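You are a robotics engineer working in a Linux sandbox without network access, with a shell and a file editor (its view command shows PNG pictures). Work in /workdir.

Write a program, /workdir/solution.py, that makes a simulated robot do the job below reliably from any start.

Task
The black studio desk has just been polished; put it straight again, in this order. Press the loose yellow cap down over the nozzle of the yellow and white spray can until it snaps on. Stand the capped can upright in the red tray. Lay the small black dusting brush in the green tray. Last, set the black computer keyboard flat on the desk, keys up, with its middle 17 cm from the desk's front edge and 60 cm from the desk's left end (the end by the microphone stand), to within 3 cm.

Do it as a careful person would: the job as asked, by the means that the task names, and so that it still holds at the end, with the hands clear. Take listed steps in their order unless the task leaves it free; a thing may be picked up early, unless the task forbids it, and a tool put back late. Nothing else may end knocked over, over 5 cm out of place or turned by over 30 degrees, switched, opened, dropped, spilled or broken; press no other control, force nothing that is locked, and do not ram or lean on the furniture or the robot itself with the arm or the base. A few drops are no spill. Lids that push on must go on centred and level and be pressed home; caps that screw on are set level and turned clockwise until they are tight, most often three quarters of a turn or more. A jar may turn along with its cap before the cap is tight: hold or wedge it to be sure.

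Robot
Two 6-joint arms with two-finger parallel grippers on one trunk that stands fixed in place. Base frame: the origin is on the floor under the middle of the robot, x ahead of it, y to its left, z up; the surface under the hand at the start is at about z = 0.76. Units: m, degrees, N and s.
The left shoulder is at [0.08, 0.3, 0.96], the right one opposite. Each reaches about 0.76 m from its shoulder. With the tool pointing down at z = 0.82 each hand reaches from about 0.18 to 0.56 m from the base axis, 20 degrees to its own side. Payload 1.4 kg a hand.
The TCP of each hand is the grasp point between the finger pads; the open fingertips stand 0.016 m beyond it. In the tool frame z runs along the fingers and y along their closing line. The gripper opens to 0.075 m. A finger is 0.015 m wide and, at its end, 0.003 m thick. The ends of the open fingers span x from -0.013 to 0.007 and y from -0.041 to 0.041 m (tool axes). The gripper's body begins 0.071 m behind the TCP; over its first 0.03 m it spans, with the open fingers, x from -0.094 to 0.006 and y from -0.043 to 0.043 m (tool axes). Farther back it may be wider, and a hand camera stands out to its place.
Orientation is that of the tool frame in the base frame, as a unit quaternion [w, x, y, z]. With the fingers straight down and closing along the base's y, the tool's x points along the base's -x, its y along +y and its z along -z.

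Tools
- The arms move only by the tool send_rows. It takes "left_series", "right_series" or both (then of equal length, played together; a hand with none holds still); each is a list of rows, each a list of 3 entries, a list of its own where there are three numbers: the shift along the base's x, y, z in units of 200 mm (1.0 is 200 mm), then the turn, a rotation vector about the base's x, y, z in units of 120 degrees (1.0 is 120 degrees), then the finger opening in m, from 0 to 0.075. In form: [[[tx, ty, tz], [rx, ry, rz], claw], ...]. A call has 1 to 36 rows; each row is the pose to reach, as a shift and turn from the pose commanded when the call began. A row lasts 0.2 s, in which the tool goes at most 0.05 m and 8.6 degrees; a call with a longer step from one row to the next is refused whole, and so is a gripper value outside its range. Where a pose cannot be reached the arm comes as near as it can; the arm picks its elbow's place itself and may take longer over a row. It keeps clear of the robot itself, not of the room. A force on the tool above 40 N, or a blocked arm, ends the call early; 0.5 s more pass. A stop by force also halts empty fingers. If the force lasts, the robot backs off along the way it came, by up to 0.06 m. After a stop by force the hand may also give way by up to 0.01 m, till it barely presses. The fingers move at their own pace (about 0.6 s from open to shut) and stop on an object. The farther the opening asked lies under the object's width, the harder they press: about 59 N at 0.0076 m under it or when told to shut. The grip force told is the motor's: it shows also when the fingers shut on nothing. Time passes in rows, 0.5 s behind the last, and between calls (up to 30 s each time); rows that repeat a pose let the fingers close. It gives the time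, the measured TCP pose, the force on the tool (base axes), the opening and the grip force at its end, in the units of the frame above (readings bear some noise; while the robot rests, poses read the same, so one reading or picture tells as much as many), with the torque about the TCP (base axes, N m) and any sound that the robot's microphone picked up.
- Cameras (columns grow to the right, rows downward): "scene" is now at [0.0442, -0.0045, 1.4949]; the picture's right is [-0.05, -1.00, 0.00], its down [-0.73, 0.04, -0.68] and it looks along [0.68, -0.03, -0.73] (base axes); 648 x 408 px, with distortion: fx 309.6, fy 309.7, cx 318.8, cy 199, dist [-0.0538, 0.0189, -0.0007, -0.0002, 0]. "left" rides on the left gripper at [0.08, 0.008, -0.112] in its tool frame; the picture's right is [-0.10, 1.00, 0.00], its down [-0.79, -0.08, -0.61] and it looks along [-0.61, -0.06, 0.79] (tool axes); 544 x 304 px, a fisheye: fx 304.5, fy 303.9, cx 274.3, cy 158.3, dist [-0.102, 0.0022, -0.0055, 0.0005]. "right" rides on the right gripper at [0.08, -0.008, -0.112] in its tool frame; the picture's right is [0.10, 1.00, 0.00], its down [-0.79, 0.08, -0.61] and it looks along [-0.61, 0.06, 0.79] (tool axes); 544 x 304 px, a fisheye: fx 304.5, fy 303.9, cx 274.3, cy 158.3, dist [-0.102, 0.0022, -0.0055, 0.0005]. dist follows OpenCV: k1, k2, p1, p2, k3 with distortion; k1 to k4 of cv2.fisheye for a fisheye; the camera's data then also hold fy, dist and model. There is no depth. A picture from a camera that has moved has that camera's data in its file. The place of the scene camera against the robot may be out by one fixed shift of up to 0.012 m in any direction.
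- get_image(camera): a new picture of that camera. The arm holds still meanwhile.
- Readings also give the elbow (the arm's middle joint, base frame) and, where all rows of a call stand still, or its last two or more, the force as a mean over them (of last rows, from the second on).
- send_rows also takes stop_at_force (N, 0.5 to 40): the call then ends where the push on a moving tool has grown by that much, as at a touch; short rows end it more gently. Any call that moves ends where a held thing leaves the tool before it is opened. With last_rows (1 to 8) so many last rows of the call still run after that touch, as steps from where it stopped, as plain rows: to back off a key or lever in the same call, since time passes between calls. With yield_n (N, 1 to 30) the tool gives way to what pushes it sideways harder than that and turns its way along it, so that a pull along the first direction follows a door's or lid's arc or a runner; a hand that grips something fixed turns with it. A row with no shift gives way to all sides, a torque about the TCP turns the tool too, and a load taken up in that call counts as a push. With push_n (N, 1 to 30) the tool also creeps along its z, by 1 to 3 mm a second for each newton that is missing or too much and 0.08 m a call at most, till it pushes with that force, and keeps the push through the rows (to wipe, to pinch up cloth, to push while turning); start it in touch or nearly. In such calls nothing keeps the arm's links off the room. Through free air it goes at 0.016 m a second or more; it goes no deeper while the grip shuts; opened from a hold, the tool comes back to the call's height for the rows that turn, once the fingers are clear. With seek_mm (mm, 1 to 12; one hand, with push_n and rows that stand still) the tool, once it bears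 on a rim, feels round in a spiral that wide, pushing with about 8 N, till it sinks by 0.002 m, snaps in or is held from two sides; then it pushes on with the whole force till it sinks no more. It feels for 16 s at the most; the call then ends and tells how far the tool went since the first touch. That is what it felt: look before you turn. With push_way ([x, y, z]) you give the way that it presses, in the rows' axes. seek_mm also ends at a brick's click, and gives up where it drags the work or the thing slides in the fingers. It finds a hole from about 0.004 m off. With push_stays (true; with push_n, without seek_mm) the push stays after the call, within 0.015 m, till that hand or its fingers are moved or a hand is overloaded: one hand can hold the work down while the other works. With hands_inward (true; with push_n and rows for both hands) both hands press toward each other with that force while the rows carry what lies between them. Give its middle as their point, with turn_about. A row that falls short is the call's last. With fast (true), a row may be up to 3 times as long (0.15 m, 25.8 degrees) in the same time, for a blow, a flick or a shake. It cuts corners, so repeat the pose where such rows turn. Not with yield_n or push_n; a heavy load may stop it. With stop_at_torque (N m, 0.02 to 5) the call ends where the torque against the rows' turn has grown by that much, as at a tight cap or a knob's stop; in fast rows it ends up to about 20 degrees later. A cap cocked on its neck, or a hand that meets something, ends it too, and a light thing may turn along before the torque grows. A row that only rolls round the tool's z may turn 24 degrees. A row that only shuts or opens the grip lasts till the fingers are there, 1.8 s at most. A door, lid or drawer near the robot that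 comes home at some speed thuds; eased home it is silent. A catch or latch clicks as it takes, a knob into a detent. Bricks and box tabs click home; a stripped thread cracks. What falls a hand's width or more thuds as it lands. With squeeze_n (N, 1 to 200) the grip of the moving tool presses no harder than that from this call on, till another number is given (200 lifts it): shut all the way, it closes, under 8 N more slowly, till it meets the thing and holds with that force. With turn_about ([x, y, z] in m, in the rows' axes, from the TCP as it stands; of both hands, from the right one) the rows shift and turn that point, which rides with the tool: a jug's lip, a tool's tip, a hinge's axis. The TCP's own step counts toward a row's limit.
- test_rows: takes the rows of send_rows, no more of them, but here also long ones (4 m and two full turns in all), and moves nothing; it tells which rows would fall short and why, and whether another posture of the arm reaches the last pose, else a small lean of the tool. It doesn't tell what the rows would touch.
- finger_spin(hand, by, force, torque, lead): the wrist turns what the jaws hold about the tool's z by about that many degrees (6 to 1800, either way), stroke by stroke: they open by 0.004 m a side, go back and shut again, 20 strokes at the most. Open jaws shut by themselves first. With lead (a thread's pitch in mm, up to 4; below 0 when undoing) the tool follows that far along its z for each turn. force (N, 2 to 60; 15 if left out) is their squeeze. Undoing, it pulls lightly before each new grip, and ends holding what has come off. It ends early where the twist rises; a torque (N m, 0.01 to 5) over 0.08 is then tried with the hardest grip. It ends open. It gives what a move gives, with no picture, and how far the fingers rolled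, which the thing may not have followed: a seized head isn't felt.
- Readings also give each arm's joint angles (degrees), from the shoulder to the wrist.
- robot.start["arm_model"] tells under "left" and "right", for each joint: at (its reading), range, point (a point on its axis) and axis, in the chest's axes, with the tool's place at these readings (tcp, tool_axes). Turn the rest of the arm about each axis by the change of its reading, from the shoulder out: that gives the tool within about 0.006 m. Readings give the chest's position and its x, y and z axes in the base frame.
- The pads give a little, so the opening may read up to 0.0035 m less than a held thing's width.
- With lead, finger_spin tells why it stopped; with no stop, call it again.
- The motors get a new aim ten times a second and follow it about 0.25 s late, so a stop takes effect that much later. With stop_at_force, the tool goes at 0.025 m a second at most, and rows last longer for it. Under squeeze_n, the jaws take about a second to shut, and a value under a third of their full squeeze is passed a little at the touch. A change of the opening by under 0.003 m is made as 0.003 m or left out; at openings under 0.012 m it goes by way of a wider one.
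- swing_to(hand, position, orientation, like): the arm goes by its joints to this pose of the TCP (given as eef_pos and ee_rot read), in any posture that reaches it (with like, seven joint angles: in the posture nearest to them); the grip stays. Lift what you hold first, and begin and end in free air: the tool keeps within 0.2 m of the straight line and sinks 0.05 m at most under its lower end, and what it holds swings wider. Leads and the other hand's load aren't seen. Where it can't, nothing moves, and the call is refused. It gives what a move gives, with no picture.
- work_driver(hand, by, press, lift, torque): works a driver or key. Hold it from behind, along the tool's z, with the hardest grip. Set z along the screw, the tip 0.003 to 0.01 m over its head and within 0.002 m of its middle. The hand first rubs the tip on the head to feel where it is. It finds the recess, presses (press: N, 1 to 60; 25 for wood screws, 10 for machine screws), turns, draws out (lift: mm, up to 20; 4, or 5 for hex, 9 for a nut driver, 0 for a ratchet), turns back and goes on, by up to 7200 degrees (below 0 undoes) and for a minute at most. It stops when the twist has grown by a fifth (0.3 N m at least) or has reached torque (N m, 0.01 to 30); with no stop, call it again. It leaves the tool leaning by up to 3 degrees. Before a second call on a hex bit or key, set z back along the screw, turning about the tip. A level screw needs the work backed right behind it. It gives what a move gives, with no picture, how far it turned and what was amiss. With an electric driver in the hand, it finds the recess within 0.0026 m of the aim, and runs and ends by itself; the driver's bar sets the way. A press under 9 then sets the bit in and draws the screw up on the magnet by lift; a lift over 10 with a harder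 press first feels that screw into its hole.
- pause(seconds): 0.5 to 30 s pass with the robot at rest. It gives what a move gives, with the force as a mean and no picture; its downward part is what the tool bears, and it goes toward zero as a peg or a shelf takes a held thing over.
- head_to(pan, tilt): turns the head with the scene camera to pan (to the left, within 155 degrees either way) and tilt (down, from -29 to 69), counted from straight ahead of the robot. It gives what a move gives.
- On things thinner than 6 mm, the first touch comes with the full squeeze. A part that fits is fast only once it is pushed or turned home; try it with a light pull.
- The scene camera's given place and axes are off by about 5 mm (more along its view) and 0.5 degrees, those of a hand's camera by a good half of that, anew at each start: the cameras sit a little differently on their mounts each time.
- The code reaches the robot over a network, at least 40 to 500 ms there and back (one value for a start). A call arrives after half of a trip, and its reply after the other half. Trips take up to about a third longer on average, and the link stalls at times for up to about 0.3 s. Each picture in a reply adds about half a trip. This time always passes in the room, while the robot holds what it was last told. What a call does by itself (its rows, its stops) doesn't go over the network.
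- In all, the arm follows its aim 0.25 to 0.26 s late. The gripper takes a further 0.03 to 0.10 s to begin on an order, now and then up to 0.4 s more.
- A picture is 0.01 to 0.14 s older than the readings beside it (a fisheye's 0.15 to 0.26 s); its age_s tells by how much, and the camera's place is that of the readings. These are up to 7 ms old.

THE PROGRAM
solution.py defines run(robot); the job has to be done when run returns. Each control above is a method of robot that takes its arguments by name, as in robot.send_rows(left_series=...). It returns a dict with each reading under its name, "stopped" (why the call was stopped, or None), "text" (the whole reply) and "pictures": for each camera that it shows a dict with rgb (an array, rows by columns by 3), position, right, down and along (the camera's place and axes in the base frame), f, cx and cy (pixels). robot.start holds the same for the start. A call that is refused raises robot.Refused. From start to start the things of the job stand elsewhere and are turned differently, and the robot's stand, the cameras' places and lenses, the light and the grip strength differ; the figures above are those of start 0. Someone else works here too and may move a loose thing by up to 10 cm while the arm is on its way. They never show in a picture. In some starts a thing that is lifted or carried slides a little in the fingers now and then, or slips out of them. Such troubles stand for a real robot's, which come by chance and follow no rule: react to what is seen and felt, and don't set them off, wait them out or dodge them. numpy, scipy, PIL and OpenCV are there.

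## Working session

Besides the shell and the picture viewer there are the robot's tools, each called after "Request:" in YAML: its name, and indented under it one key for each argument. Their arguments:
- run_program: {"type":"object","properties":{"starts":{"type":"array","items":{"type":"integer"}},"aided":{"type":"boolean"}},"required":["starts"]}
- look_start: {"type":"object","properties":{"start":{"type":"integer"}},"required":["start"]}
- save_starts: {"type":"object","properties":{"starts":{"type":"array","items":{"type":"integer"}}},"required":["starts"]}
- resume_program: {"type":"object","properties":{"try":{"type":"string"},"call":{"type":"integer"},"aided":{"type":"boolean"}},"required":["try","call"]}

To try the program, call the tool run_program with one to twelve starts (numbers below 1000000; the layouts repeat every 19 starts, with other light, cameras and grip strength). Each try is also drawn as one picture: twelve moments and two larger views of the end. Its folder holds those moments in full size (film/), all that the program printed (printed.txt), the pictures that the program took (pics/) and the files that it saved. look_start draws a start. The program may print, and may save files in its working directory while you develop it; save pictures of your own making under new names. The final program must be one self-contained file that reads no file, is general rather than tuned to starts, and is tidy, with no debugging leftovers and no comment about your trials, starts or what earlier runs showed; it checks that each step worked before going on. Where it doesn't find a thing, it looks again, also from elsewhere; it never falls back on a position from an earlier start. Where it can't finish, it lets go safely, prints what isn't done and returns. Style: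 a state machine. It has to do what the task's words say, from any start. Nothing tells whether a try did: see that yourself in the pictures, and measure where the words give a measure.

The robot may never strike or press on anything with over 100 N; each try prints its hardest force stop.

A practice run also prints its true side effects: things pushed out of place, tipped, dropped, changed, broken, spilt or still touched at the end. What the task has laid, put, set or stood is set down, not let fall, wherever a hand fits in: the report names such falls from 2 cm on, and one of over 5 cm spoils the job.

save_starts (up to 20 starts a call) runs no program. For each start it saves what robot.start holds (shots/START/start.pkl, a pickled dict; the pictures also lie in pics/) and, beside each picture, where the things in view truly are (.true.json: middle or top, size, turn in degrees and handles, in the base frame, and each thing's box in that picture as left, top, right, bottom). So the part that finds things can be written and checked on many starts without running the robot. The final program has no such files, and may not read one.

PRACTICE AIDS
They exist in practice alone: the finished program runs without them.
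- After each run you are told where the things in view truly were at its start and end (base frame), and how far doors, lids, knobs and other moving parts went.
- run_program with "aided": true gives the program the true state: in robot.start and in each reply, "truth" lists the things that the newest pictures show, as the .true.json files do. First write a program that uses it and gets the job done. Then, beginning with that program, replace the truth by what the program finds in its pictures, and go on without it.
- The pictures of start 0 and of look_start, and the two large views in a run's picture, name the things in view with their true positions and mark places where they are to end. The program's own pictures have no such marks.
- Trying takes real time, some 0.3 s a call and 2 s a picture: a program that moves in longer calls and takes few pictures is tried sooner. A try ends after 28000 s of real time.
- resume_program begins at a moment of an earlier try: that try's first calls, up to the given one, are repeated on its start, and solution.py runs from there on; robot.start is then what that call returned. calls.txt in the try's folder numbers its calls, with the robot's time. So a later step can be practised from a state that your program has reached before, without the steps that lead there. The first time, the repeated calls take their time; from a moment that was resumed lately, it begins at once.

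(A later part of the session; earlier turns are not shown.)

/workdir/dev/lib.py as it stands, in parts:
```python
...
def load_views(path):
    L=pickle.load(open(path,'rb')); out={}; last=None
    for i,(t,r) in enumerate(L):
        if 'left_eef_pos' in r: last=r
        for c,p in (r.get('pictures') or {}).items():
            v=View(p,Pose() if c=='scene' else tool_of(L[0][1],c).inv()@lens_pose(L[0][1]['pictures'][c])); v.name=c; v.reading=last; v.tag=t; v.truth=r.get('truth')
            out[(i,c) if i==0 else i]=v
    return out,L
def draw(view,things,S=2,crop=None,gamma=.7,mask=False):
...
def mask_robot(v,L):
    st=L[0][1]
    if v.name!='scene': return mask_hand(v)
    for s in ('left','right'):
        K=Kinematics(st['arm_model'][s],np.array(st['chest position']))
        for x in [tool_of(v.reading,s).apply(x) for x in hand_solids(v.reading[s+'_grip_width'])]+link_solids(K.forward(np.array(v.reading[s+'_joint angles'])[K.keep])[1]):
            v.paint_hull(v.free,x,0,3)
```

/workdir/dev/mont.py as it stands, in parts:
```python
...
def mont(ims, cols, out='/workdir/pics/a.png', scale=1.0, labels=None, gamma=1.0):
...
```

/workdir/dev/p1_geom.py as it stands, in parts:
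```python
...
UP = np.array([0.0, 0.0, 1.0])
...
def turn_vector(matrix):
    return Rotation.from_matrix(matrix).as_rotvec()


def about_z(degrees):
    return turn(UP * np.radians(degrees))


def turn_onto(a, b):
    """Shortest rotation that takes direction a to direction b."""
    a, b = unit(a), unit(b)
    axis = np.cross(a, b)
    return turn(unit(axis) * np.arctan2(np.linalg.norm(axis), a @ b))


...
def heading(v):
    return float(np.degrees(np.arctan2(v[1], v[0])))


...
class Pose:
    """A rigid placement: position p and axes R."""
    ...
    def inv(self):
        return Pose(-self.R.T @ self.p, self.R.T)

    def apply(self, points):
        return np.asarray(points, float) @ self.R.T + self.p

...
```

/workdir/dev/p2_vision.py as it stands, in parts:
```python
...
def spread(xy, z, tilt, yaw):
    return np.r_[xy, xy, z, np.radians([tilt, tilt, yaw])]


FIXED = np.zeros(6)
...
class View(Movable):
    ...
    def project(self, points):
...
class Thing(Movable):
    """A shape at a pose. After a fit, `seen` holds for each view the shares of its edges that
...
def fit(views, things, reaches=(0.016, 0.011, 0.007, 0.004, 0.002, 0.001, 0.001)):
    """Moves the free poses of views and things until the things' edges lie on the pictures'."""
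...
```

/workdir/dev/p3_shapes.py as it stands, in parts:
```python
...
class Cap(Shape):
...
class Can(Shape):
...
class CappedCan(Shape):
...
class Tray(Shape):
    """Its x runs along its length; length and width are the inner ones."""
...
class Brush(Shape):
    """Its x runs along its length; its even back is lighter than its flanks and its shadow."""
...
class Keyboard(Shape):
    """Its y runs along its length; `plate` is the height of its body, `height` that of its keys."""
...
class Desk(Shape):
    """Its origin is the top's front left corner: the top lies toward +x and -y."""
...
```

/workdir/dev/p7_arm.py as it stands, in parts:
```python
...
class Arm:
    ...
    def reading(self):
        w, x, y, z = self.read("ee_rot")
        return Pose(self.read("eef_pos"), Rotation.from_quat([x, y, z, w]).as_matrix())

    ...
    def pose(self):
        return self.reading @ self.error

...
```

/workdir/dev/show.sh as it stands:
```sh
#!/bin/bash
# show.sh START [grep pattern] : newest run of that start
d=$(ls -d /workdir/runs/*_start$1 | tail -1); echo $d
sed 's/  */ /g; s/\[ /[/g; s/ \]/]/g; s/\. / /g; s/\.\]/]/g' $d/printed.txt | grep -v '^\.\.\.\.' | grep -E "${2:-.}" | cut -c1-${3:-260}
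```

```bash
cd /workdir/dev && sed -n 296,392p p8_job.py; ./show.sh 0 . 230 | head -70
```

```text
        return self.carrying(self.room["can"].pose.p + height * UP, yaw)

    def bring_cap(self):
        """Brings the cap over the can and lowers it, centred and level, onto the can's shoulder."""
        arm, room, hover = self.right, self.room, Can.height + 0.014
        planned, options = room["can"].pose.p, []
        for off in range(-30, 31, 10):
            yaw = arm.bearing(planned) + off
            poses = [self.over_can(height, yaw) for height in (hover, Can.seat)]
            poses.insert(0, poses[0].shifted(-0.06 * level(yaw)))
            if min(arm.slack(pose) for pose in poses) > 0 and min(self.clearance(arm, pose, ("can",)) for pose in poses) > 0.008:
                options.append((abs(off), poses, yaw))
        *_, yaw = self.go_to_best(arm, options, "the can")
        self.see("cap", "can")
        if np.linalg.norm(room["can"].pose.p - planned) > 0.015:
            return "bring_cap"
        arm.settle(self.over_can(hover, yaw), 0.003)
        self.check_hold()
        if np.linalg.norm(room["can"].pose.p - planned) > 0.02:
            return "bring_cap"
        arm.settle(self.over_can(Can.seat + 0.016, yaw), 0.002, 0.008)
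        for _ in range(3):
            self.see("cap", "can")
            goal = self.over_can(Can.seat + 0.012, yaw)
            if np.hypot(*(goal.p - arm.pose.p)[:2]) > 0.012:
                arm.move(arm.aim.shifted(0.03 * UP))
                return "bring_cap"
            arm.settle(goal, 0.0012)
            arm.move(self.over_can(Can.seat - 0.005, yaw), 0.005, free=False)
            self.see("cap", "can")
            miss = room["cap"].pose.p - room["can"].pose.p - Can.seat * UP
            if np.hypot(*miss[:2]) < 0.003 and miss[2] < 0.006 and room["cap"].pose.tilt < 4:
                return "press_cap"
            arm.move(arm.pose.shifted(0.014 * UP), 0.007)
        raise Trouble("the cap does not sit squarely on the can")

    def press_cap(self):
        """Presses straight down, harder step by step, till the cap is heard to snap."""
        arm, room = self.right, self.room
        rest, drift = Pose(arm.pose.p, arm.aim.R), arm.drift
        for force in range(2, MOST_PRESS + 1, 2):
            self.snapped = "snap" in arm.move(rest, force=-force * UP, free=False)
            if self.snapped or np.hypot(*arm.missed[:2]) > 0.008 or arm.missed[2] > 0.012:
                break
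            arm.bear_on(-UP)
        rest, pressed, leaning = Pose(arm.pose.p, rest.R), arm.force, arm.drift - drift
        for share in (0.6, 0.3, 0.0):
            arm.drift = drift + share * leaning
            arm.move(rest, force=share * pressed, free=False)
        self.see("cap", "can")
        if not self.snapped:
            arm.move(arm.aim.shifted(0.045 * UP), 0.01)
            self.check_hold()
            return "bring_cap"
        facing = room.things.pop("cap").pose.yaw
        self.taken_from = Pose(room["can"].pose.p, about_z(facing))
        room.things["can"] = Thing(SHAPES["capped can"], self.taken_from)
        self.held, self.in_hand = "can", arm.pose.inv() @ self.taken_from
        return "stand_can"

    def take_can(self):
        return "stand_can" if self.take_round("can") else "take_can"

    def stand_can(self):
        """Lifts the can by its cap, which proves the cap fast, and stands it in the red tray."""
        arm, room, start = self.right, self.room, self.taken_from
        arm.move(self.carrying(start.p + 0.012 * UP, start.yaw), 0.004, force=CAN_WEIGHT * UP)
        self.snapped = False
        self.check_hold()
        self.snapped = True
        arm.move(self.carrying(start.p + 0.045 * UP, start.yaw), 0.012)
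        return self.put_in("red tray", [arm.bearing(room["red tray"].pose.p) + off for off in (15, 25, 5, 35, -5, -15)], OPEN)

    def put_in(self, tray, yaws, opening):
        """Carries the held thing over a tray, centres it there by sight, and sets it down."""
        arm, room, name = self.right, self.room, self.held
        planned, options = room[tray].pose, []
        for cost, yaw in enumerate(yaws):
            poses = [self.carrying(planned.p + height * UP, yaw) for height in (0.045, Tray.floor)]
            if min(arm.slack(pose) for pose in poses) > 0 and min(self.clearance(arm, pose, (tray,)) for pose in poses) > 0.004:
                options.append((cost, poses, yaw - planned.yaw))
        *_, turned = self.go_to_best(arm, options, f"the {tray}")

        def place(height):
            return Pose(room[tray].pose.p + height * UP, about_z(planned.yaw + wrap(room[tray].pose.yaw - planned.yaw, 180) + turned))

        for _ in range(4):
            self.check_hold()
            goal = place(Tray.height + 0.009)
            if np.linalg.norm(goal.p[:2] - planned.p[:2]) > 0.025:
                return self.put_in(tray, yaws, opening)
            if np.hypot(*(room[name].pose.p - goal.p)[:2]) < 0.002 and room[name].pose.tilt < 3:
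                break
            arm.settle(self.carrying(goal.p, goal.yaw))
        goal = place(0.014)
        arm.settle(self.carrying(goal.p, goal.yaw), 0.002, 0.008)
        self.check_hold()
/workdir/runs/010_start0
 1 r [359 -299 957] miss [0.8 -0.4 2.8 0 -0.5 -0.2] w75.1
 2 l [359 300 957] miss [1 0.6 2.7 0 -0.3 0] w75.1
== survey 3
 3 r [319 -452 972] miss [0.8 2.1 -1.7 0.3 0.2 0.3] w75.1
 4 l [58 561 972] miss [2 -0.8 -1.6 0.3 -0.3 0.2] w75.1
 11 r [305 -167 1020] miss [2.2 -0.9 0.1 -0.4 -0.1 -0.3] w75.1
 L 13 err [0.8 -3 -0.8 -2.3 0 2.2] can [548 -25 760] 1.0/1.0 cap [401 -3 760] 1.0/1.0 red t [548 -132 760] 0.5/0.8 green [482 -253 760] 1.0/1.0 brush [411 -147 760] 1.0/0.5 
 S {'desk': (301, 895, 0), 'keyboard': (417, 454, -1), 'can': (548, -25, 176), 'cap': (401, -3, 174), 'red tray': (548, -132, -90), 'green tray': (482, -253, 0), 'brush': (411, -147, 31)} off [0.0529 -0.1598] spare -0.0885 -0.1080
== take_cap 14
 15 r [374 -28 846] miss [-1.4 -0.1 -3 -0 0.2 0.2] w75.1
 L 17 err [1.7 -4.7 -1.2 -1.7 0.3 1.3] can? [551 -23 760] 0.9/1.0 cap [403 -3 760] 0.0/1.0 red t? [541 -130 760] 0.0/0.7 green? [482 -253 760] 0.0/0.0 brush [418 -147 760] 0.0/0.9 
 18 r [389 -15 814] miss [0.9 1.3 0.1 0.5 -0.2 -0.2] w75.1
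 L 20 err [3 -4.2 -3 -0.2 -2 0.9] can? [550 -26 760] 1.0/0.5 cap [404 -3 760] 0.0/0.9 red t? [575 -121 760] 0.0/0.6 green? [482 -253 760] 0.0/0.0 brush? [422 -146 760] 0.0/0.7 
 21 r [405 -1 789] miss [-0.5 -1.7 0.9 -0.4 0.3 0.3] w75.1
 L 23 err [1.3 -4.7 -4.4 0.3 -4 0.2] can? [550 -25 760] 1.0/0.5 cap [405 -2 760] 0.0/0.9 red t? [677 -122 760] 0.0/0.7 green? [482 -253 760] 0.0/0.0 brush? [422 -143 760] 0.0/0.8 
 25 r [404 -4 830] miss [1.3 1.5 6.7 0.3 -0.5 -0.1] w52.7
 L 27 err [3.5 -2.4 -6.8 1.3 -6 -0] can? [550 -26 760] 0.5/0.6 cap [403 -2 796] 0.0/1.0 tilt 5.4 red t? [631 -122 760] 0.0/0.7 green? [482 -253 760] 0.0/0.0 brush? [424 -142 760] 0.0/0.8 inhand [18.4 1 29.9]
== bring_cap 28
bring_cap: no clear way to the can
== let_go 28
 28 r [406 -5 805] miss [-1.1 -0.6 -5.5 -0.1 0.5 -0] w52.7
 29 r [407 -4 794] miss [-2.3 -1.5 -8.3 -0.3 0.4 -0.1] w52.7
 30 r [407 -4 795] miss [0.1 0.3 -0.4 0.1 -0.1 0] w52.7
 32 r [384 -26 847] miss [-2 -2.6 -3.5 -0.3 0.4 0.1] w74.5
== survey 33
 33 r [319 -450 972] miss [0.9 -0.1 -2.1 -0.3 -0.3 -0.1] w74.5
 S {'desk': (301, 895, 0), 'keyboard': (417, 453, -1), 'can': (548, -27, 176), 'cap': (400, -8, 174), 'red tray': (534, -135, -89), 'green tray': (482, -256, -1), 'brush': (412, -149, 31)} off [0.0529 -0.158] spare -0.0895 -0.1081
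== take_cap 38
 39 r [363 -35 835] miss [1.6 -2.3 0.2 0.1 -0.2 -0.2] w74.5
 L 41 err [6.4 -4.5 -4 -1.7 -2.6 2.1] can [548 -28 760] 1.0/0.5 cap [399 -7 760] 0.0/1.0 red t? [535 -134 760] 0.9/0.5 green? [482 -256 760] 0.0/0.0 brush [409 -143 760] 0.0/0.8 
 42 r [381 -25 812] miss [1.6 3.9 -0.6 -0.6 -0 0.3] w74.5
 43 r [384 -19 812] miss [-1 -2.4 -1.3 -0.3 0.5 -0.1] w74.5
 44 r [383 -22 811] miss [-0.6 0.6 -0 0.1 -0 0.1] w74.5
 L 46 err [2.4 -4.9 -3.3 -2.2 -0.3 1.6] can [548 -26 760] 1.0/0.9 cap [399 -8 760] 0.0/1.0 red t? [534 -134 760] 1.0/1.0 green? [482 -257 760] 1.0/0.0 brush? [407 -145 760] 0.0/0.9 
 47 r [384 -21 809] miss [-0.5 0 1.6 0.4 -0.1 -0.2] w74.5
 48 r [400 -8 792] miss [-1.4 0.6 -2.7 -0.3 0.3 0.1] w74.5
 49 r [399 -8 790] miss [0.3 -0.2 -0.1 -0.1 -0.1 -0.3] w74.5
 L 51 err [2.7 -6.9 -3.4 -2.2 0.5 1.6] can [547 -26 760] 1.0/0.9 cap [400 -8 760] 0.0/0.9 red t? [535 -134 760] 1.0/1.0 green? [482 -257 760] 0.0/0.0 brush? [403 -139 760] 0.0/0.8 
 53 r [400 -13 829] miss [0.4 3.8 5.8 0.8 -0.1 0.3] w52.7
 L 55 err [3.9 -6.3 -6.1 -2.6 0.9 1.5] can [548 -27 760] 1.0/0.9 cap [402 -8 797] 0.0/1.0 tilt 0.6 red t? [535 -135 760] 1.0/1.0 green? [482 -257 760] 0.0/0.0 brush? [402 -136 760] 0.0/0.6 inhand [16.5 1.8 29.7]
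== bring_cap 56
 57 r [488 -62 1005] miss [1.4 0.1 -3.3 -0.1 0.3 -0.1] w52.7
 L 59 err [2.6 -6 -4 -2.7 -0.1 1.4] can [549 -27 760] 1.0/1.0 cap [495 -56 972] 1.0/1.0 tilt 0.8 red t [530 -134 760] 0.9/0.0 green [483 -257 760] 1.0/0.0 brush [414 -149 760] 1.0/0.0 inhand [17.9 1.7 28.6]
 60 r [544 -33 1005] miss [-0.2 0.2 -3.1 -0 0.4 0.1] w52.7
 61 r [544 -32 1002] miss [-0.4 -0 0.2 -0.2 -0.2 -0.1] w52.7
 L 63 err [3 -5.7 -3.7 -2.6 0.2 1.4] can [550 -26 760] 1.0/0.5 cap [549 -27 968] 0.8/1.0 tilt 1.0 red t [530 -134 760] 0.9/0.0 green [483 -257 760] 1.0/0.0 brush [414 -149 760] 1.0/0.0 inhand [17.6 1.8 28.5]
 64 r [544 -29 976] miss [0.8 -2 -2.7 -0 0.1 -0.1] w55.9
 65 r [545 -30 973] miss [0.1 -1 0.4 -0.2 0 -0.1] w55.9
 L 67 err [1.2 -5.5 -0.6 -2.7 0.6 1.4] can [549 -26 760] 1.0/1.0 cap [545 -28 943] 0.0/0.9 tilt 0.6 red t [529 -134 760] 0.9/0.0 green [483 -256 760] 1.0/0.0 brush [414 -148 760] 1.0/0.0 inhand [20.7 1.2 20.5]
 68 r [550 -27 965] miss [1.5 0.2 0.8 -0 -0.5 -0.2] w55.9
 69 r [552 -26 965] miss [-0.5 -0.3 0.2 0 0.1 0.2] w55.9
 70 r [555 -25 955] miss [-4.3 -1.7 -6.1 -0.7 1 0.1] w55.9
 L 72 err [3.9 -4.7 -1.9 -2.6 0.9 1.4] can [551 -25 760] 1.0/1.0 cap? [551 -25 925] 0.0/1.0 tilt 1.3 red t [543 -132 760] 0.9/0.0 green [480 -255 760] 1.0/0.0 brush [412 -147 760] 1.0/0.0 inhand [20.1 1.2 19.6]
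bring_cap: the cap is not where it should be
== let_go 73
 73 r [553 -25 956] miss [-0.2 -0.2 0.7 0.3 0.1 0] w55.9
 74 r [561 -21 956] miss [-8.4 -4.8 -12.4 -1.1 2.7 0] w55.9
 75 r [564 -20 957] miss [-2.3 -0.6 -1 -0.3 0.6 -0.1] w55.9
 77 r [526 -42 994] miss [-1.6 0.3 4 0 0.2 0.1] w75.1
== survey 78
 78 r [318 -447 972] miss [1.4 -2.6 -1.8 -0.4 -0.4 0.1] w75.1
 S {'desk': (300, 893, 0), 'keyboard': (416, 451, -1), 'can': (550, -27, 175), 'red tray': (533, -135, -89), 'green tray': (481, -256, -2), 'brush': (411, -149, 30)} off [0.0531 -0.159] spare -0.0894 -0.1069
== take_cap 83
 84 r [519 -45 1012] miss [-1.9 -0.1 -4.4 -0.2 1 -0] w75.1
 L 86 err [1.8 -5.3 -1.1 -2.5 1.1 1.5] can [550 -27 760] 1.0/1.0 red t [528 -135 760] 0.9/0.0 green [481 -256 760] 1.0/0.0 brush [412 -149 760] 1.0/0.0 cap [549 -27 924] 0.8/1.0 
 87 r [517 -45 1003] miss [0.6 -0.2 3.8 0.2 -0.5 0] w75.1
 88 r [535 -35 982] miss [-0.8 -0.4 -3.4 -0.3 0.3 0.2] w75.1
 89 r [534 -36 977] miss [0.1 0.1 2.1 -0 -0.1 -0.1] w75.1
 L 91 err [2.2 -5.5 -0.8 -2.4 1.1 1.6] can [551 -26 760] 1.0/1.0 red t [527 -134 760] 0.9/0.0 green [481 -256 760] 1.0/0.0 brush [412 -148 760] 1.0/0.0 cap [550 -27 924] 0.0/1.0 
```

```bash
cd /workdir/dev && cat mont.py; cat > rp.py <<'EOF'
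# usage: rp.py RUN idx idx ... : draws the scene and hand views of the looks that end at these log indices
from lib import *
run=sys.argv[1]; d=glob.glob(f'/workdir/runs/{run}*')[0]
V,L=load_views(d+'/log.pkl'); S=pickle.load(open(d+'/state.pkl','rb'))
SH={'Can':Can(),'CappedCan':CappedCan(),'Cap':Cap(),'Brush':Brush(),'Keyboard':Keyboard(),'Desk':Desk()}
def things_of(st):
    return {n:Thing(SH[k] if k!='Tray' else Tray(0.092,0.072,'red') if n[0]=='r' else Tray(0.112,0.072,'green'),Pose(p,R)) for n,(k,p,R) in st[3].items()}
def views_of(st):
    i=st[0]; idx=[k for k in V if not isinstance(k,tuple) and k<=i][-len(st[2]):]
    vs=[V[k] for k in idx]
    for v,(p,R) in zip(vs,st[2]):
        v.pose=Pose(p,R); mask_robot(v,L)
    return vs
if __name__=='__main__':
    ims=[]
    for a in sys.argv[2:]:
        only=a[-1] if a[-1] in 'sh' else None
        st=[s for s in S if s[0]==int(a.rstrip('sh'))][0]; T=things_of(st); vs=views_of(st)
        for v in vs:
            if only and (only=='s')!=(v.name=='scene'): continue
            th=[t for n,t in T.items() if v.name=='scene' or t.shape.for_hand_camera]
            if v.name=='scene':
                c=v.project(T['desk'].pose.apply([0.2,-1.0,0.06])); 
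                x0=int(np.clip(c[0]-136,0,648-272)); y0=int(np.clip(c[1]-76,0,408-152))
                ims.append(draw(v,th,S=3,crop=(x0,y0,x0+272,y0+152),mask=True))
            else: ims.append(draw(v,th,S=1.5,mask=True))
    n=len(ims); cols=2 if n>1 else 1
    h=max(i.shape[0] for i in ims); w=max(i.shape[1] for i in ims)
    out=np.zeros((h*((n+cols-1)//cols),w*cols,3),np.uint8)
    for k,i in enumerate(ims): out[k//cols*h:k//cols*h+i.shape[0],k%cols*w:k%cols*w+i.shape[1]]=i
    cv2.imwrite('/workdir/pics/a.png',out[...,::-1])
EOF
python rp.py 010 13 20 72
```

```text
import sys, numpy as np
from PIL import Image, ImageDraw
def mont(ims, cols, out='/workdir/pics/a.png', scale=1.0, labels=None, gamma=1.0):
    ims=[Image.open(i).convert('RGB') if isinstance(i,str) else Image.fromarray(np.ascontiguousarray(i)).convert('RGB') for i in ims]
    if gamma!=1: ims=[Image.fromarray((255*(np.array(i)/255.)**gamma).astype(np.uint8)) for i in ims]
    ims=[i.resize((int(i.width*scale),int(i.height*scale)),Image.BICUBIC) for i in ims]
    w=max(i.width for i in ims); h=max(i.height for i in ims); rows=(len(ims)+cols-1)//cols
    M=Image.new('RGB',(w*cols,h*rows))
    for k,i in enumerate(ims):
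        if labels: ImageDraw.Draw(i).text((3,3),str(labels[k]),fill=(0,255,255))
        M.paste(i,(w*(k%cols),h*(k//cols)))
    M.save(out)
if __name__=='__main__':
    mont(sys.argv[3:],int(sys.argv[1]),scale=float(sys.argv[2]),labels=[a.split('/')[-1] for a in sys.argv[3:]])
```

View /workdir/pics/a.png

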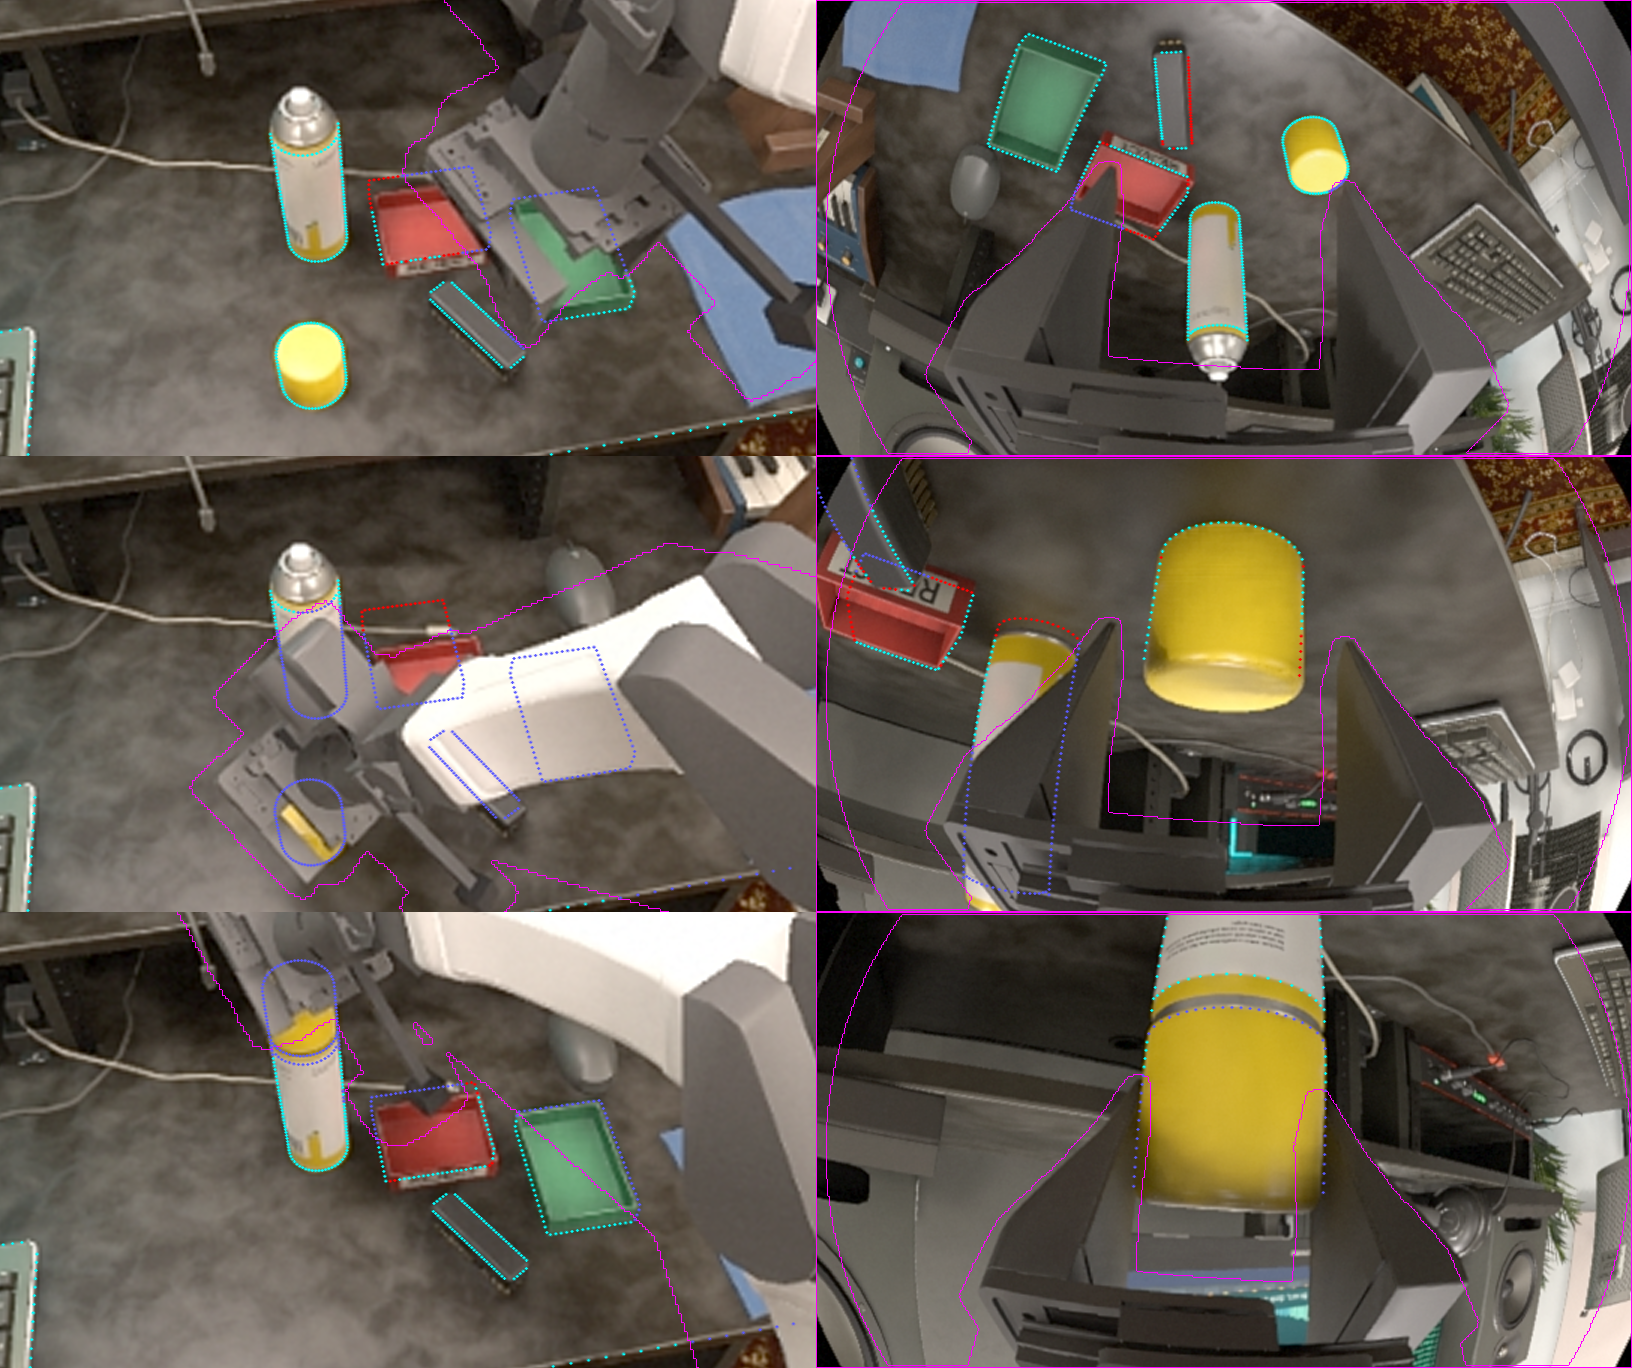

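```bash
cd /workdir/dev && cat > t30.py <<'EOF'
from rp import *
ims=[]
for i in (51,55,63,67):
    st=[s for s in S if s[0]==i][0]; T=things_of(st); v=views_of(st)[1]
    ims.append(draw(v,[T['cap']],S=3,crop=(180,0,380,230),mask=False))
    rel=v.pose.inv()@T['cap'].pose
    print(i,rel.p*1000,np.degrees(np.arccos(-v.pose.R[2,2])),[ (t['name'],np.round(t['centre'],4)) for t in v.truth if t['name']=='lid' and 'centre' in t], v.told.p)
mont(ims,4,scale=0.7)
EOF
python t30.py 010
```

```text
51 [19.1785  0.83   22.2436] 44.24656584338825 [('lid', array([ 0.398, -0.003,  0.786]))] [ 0.3983 -0.0013  0.7885]
55 [16.537   1.8045 29.6598] 43.27205282076727 [('lid', array([ 0.396, -0.006,  0.824]))] [ 0.3982 -0.0055  0.8277]
63 [17.632   1.7946 28.4653] 43.93110163100196 [('lid', array([ 0.543, -0.024,  0.997]))] [ 0.5454 -0.025   1.0004]
67 [20.6593  1.2177 20.5204] 42.79702417052569 [('lid', array([ 0.544, -0.024,  0.969]))] [ 0.5458 -0.0234  0.9722]
```

View /workdir/pics/a.png

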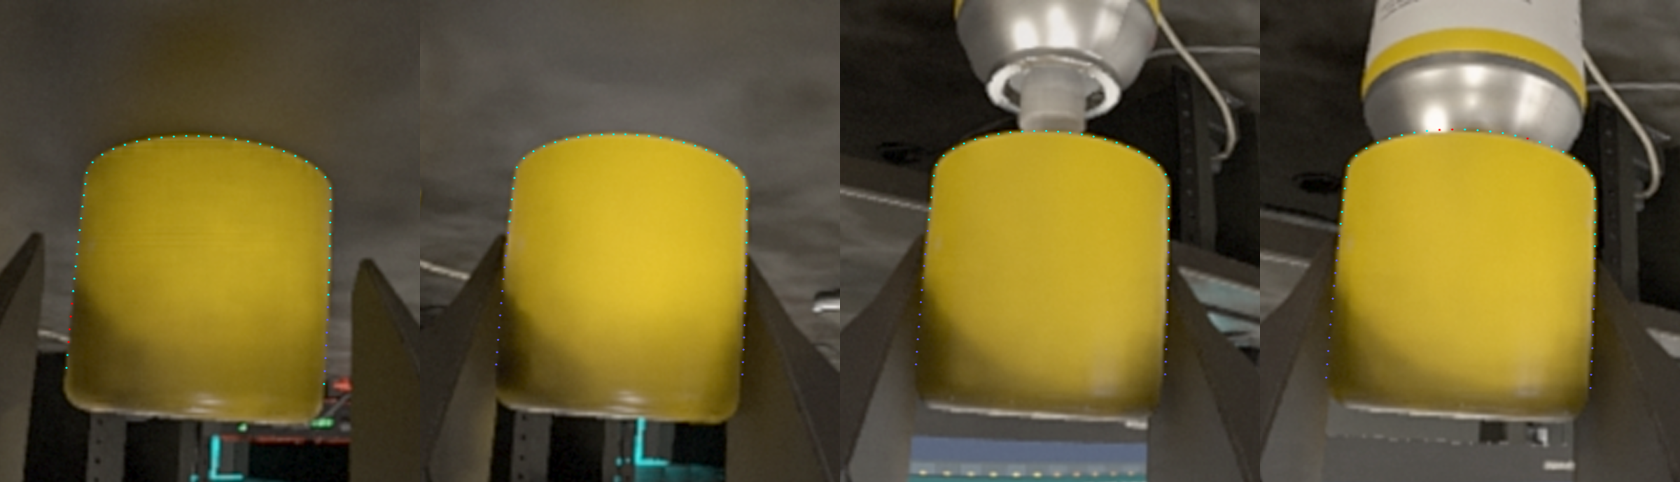

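```bash
cd /workdir/dev && cat > t31.py <<'EOF'
from rp import *
def sq(sx,sy):
    c=Cap(); c.solid=c.solid*[sx,sy,1]; c.parts=[c.solid]; return c
for i in (51,55,59,63,67,72):
    st=[s for s in S if s[0]==i][0]; T=things_of(st); v=views_of(st)[1]; v.spread=FIXED
    w=v.reading['right_grip_width']; 
    facing=heading(np.cross(v.pose.R[:,1],UP))
    for name,(sx,sy) in {'round':(1,1),'y':(1,min(1,w/0.0558)),'xy':(1/min(1,w/0.0558),min(1,w/0.0558))}.items():
        t=Thing(sq(sx,sy),Pose(T['cap'].pose.p,about_z(facing)),spread(.005,.005,2,0))
        fit([v],[t],(0.006,0.004,0.002,0.001,0.001,0.001))
        rel=v.pose.inv()@t.pose
        print(i,'w %.1f'%(w*1000),name,(rel.p*1000).round(1),(rel.apply([0,0,.03])*1000).round(1),np.degrees(turn_vector(turn_onto(UP,t.pose.R[:,2]))@about_z(facing)).round(1),np.round(t.seen[v],2))
EOF
python t31.py 010
```

```text
51 w 74.5 round [19.3  0.8 22. ] [-1.7  0.8  0.6] [-0.   0.1  0. ] [0.91 0.9 ]
51 w 74.5 y [19.3  0.8 22. ] [-1.7  0.8  0.6] [-0.   0.1  0. ] [0.91 0.9 ]
51 w 74.5 xy [19.3  0.8 22. ] [-1.7  0.8  0.6] [-0.   0.1  0. ] [0.91 0.9 ]
55 w 52.7 round [16.4  1.9 30. ] [-4.1  1.9  8.1] [-0.4 -0.1  0. ] [0.6 1. ]
55 w 52.7 y [19.4  1.3 22.5] [-1.4  1.4  0.9] [-0.5  0.6  0. ] [0.57 1.  ]
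55 w 52.7 xy [19.   1.3 22.3] [-2.   1.3  0.9] [-0.3  1.2  0. ] [0.57 1.  ]
59 w 52.7 round [17.9  1.7 29.1] [-3.2  2.2  7.8] [-0.6 -0.   0. ] [0.59 1.  ]
59 w 52.7 y [20.8  1.2 21.3] [-0.4  1.6  0.1] [-0.5  0.4  0. ] [0.59 1.  ]
59 w 52.7 xy [20.4  1.2 21.3] [-1.1  1.6  0.3] [-0.4  1.   0. ] [0.57 1.  ]
63 w 52.7 round [17.8  1.8 28.8] [-3.   2.2  7.1] [ 0.3 -0.2  0. ] [0.59 1.  ]
63 w 52.7 y [20.7  1.3 21.5] [-0.3  1.6  0.1] [0.5 0.6 0. ] [0.59 1.  ]
63 w 52.7 xy [20.2  1.3 21.3] [-0.9  1.5 -0.1] [0.6 0.8 0. ] [0.57 1.  ]
67 w 55.9 round [20.8  1.1 19.7] [ 0.1  1.3 -2. ] [0.4 1.  0. ] [0.58 1.  ]
67 w 55.9 y [20.8  1.1 19.7] [ 0.1  1.3 -2. ] [0.4 1.  0. ] [0.58 1.  ]
67 w 55.9 xy [20.8  1.1 19.7] [ 0.1  1.3 -2. ] [0.4 1.  0. ] [0.58 1.  ]
72 w 55.9 round [20.8  1.2 19.7] [-0.1  1.2 -1.9] [0.2 0.2 0. ] [0.58 1.  ]
72 w 55.9 y [20.8  1.2 19.7] [-0.1  1.2 -1.9] [0.2 0.2 0. ] [0.58 1.  ]
72 w 55.9 xy [20.8  1.2 19.7] [-0.1  1.2 -1.9] [0.2 0.2 0. ] [0.58 1.  ]
```

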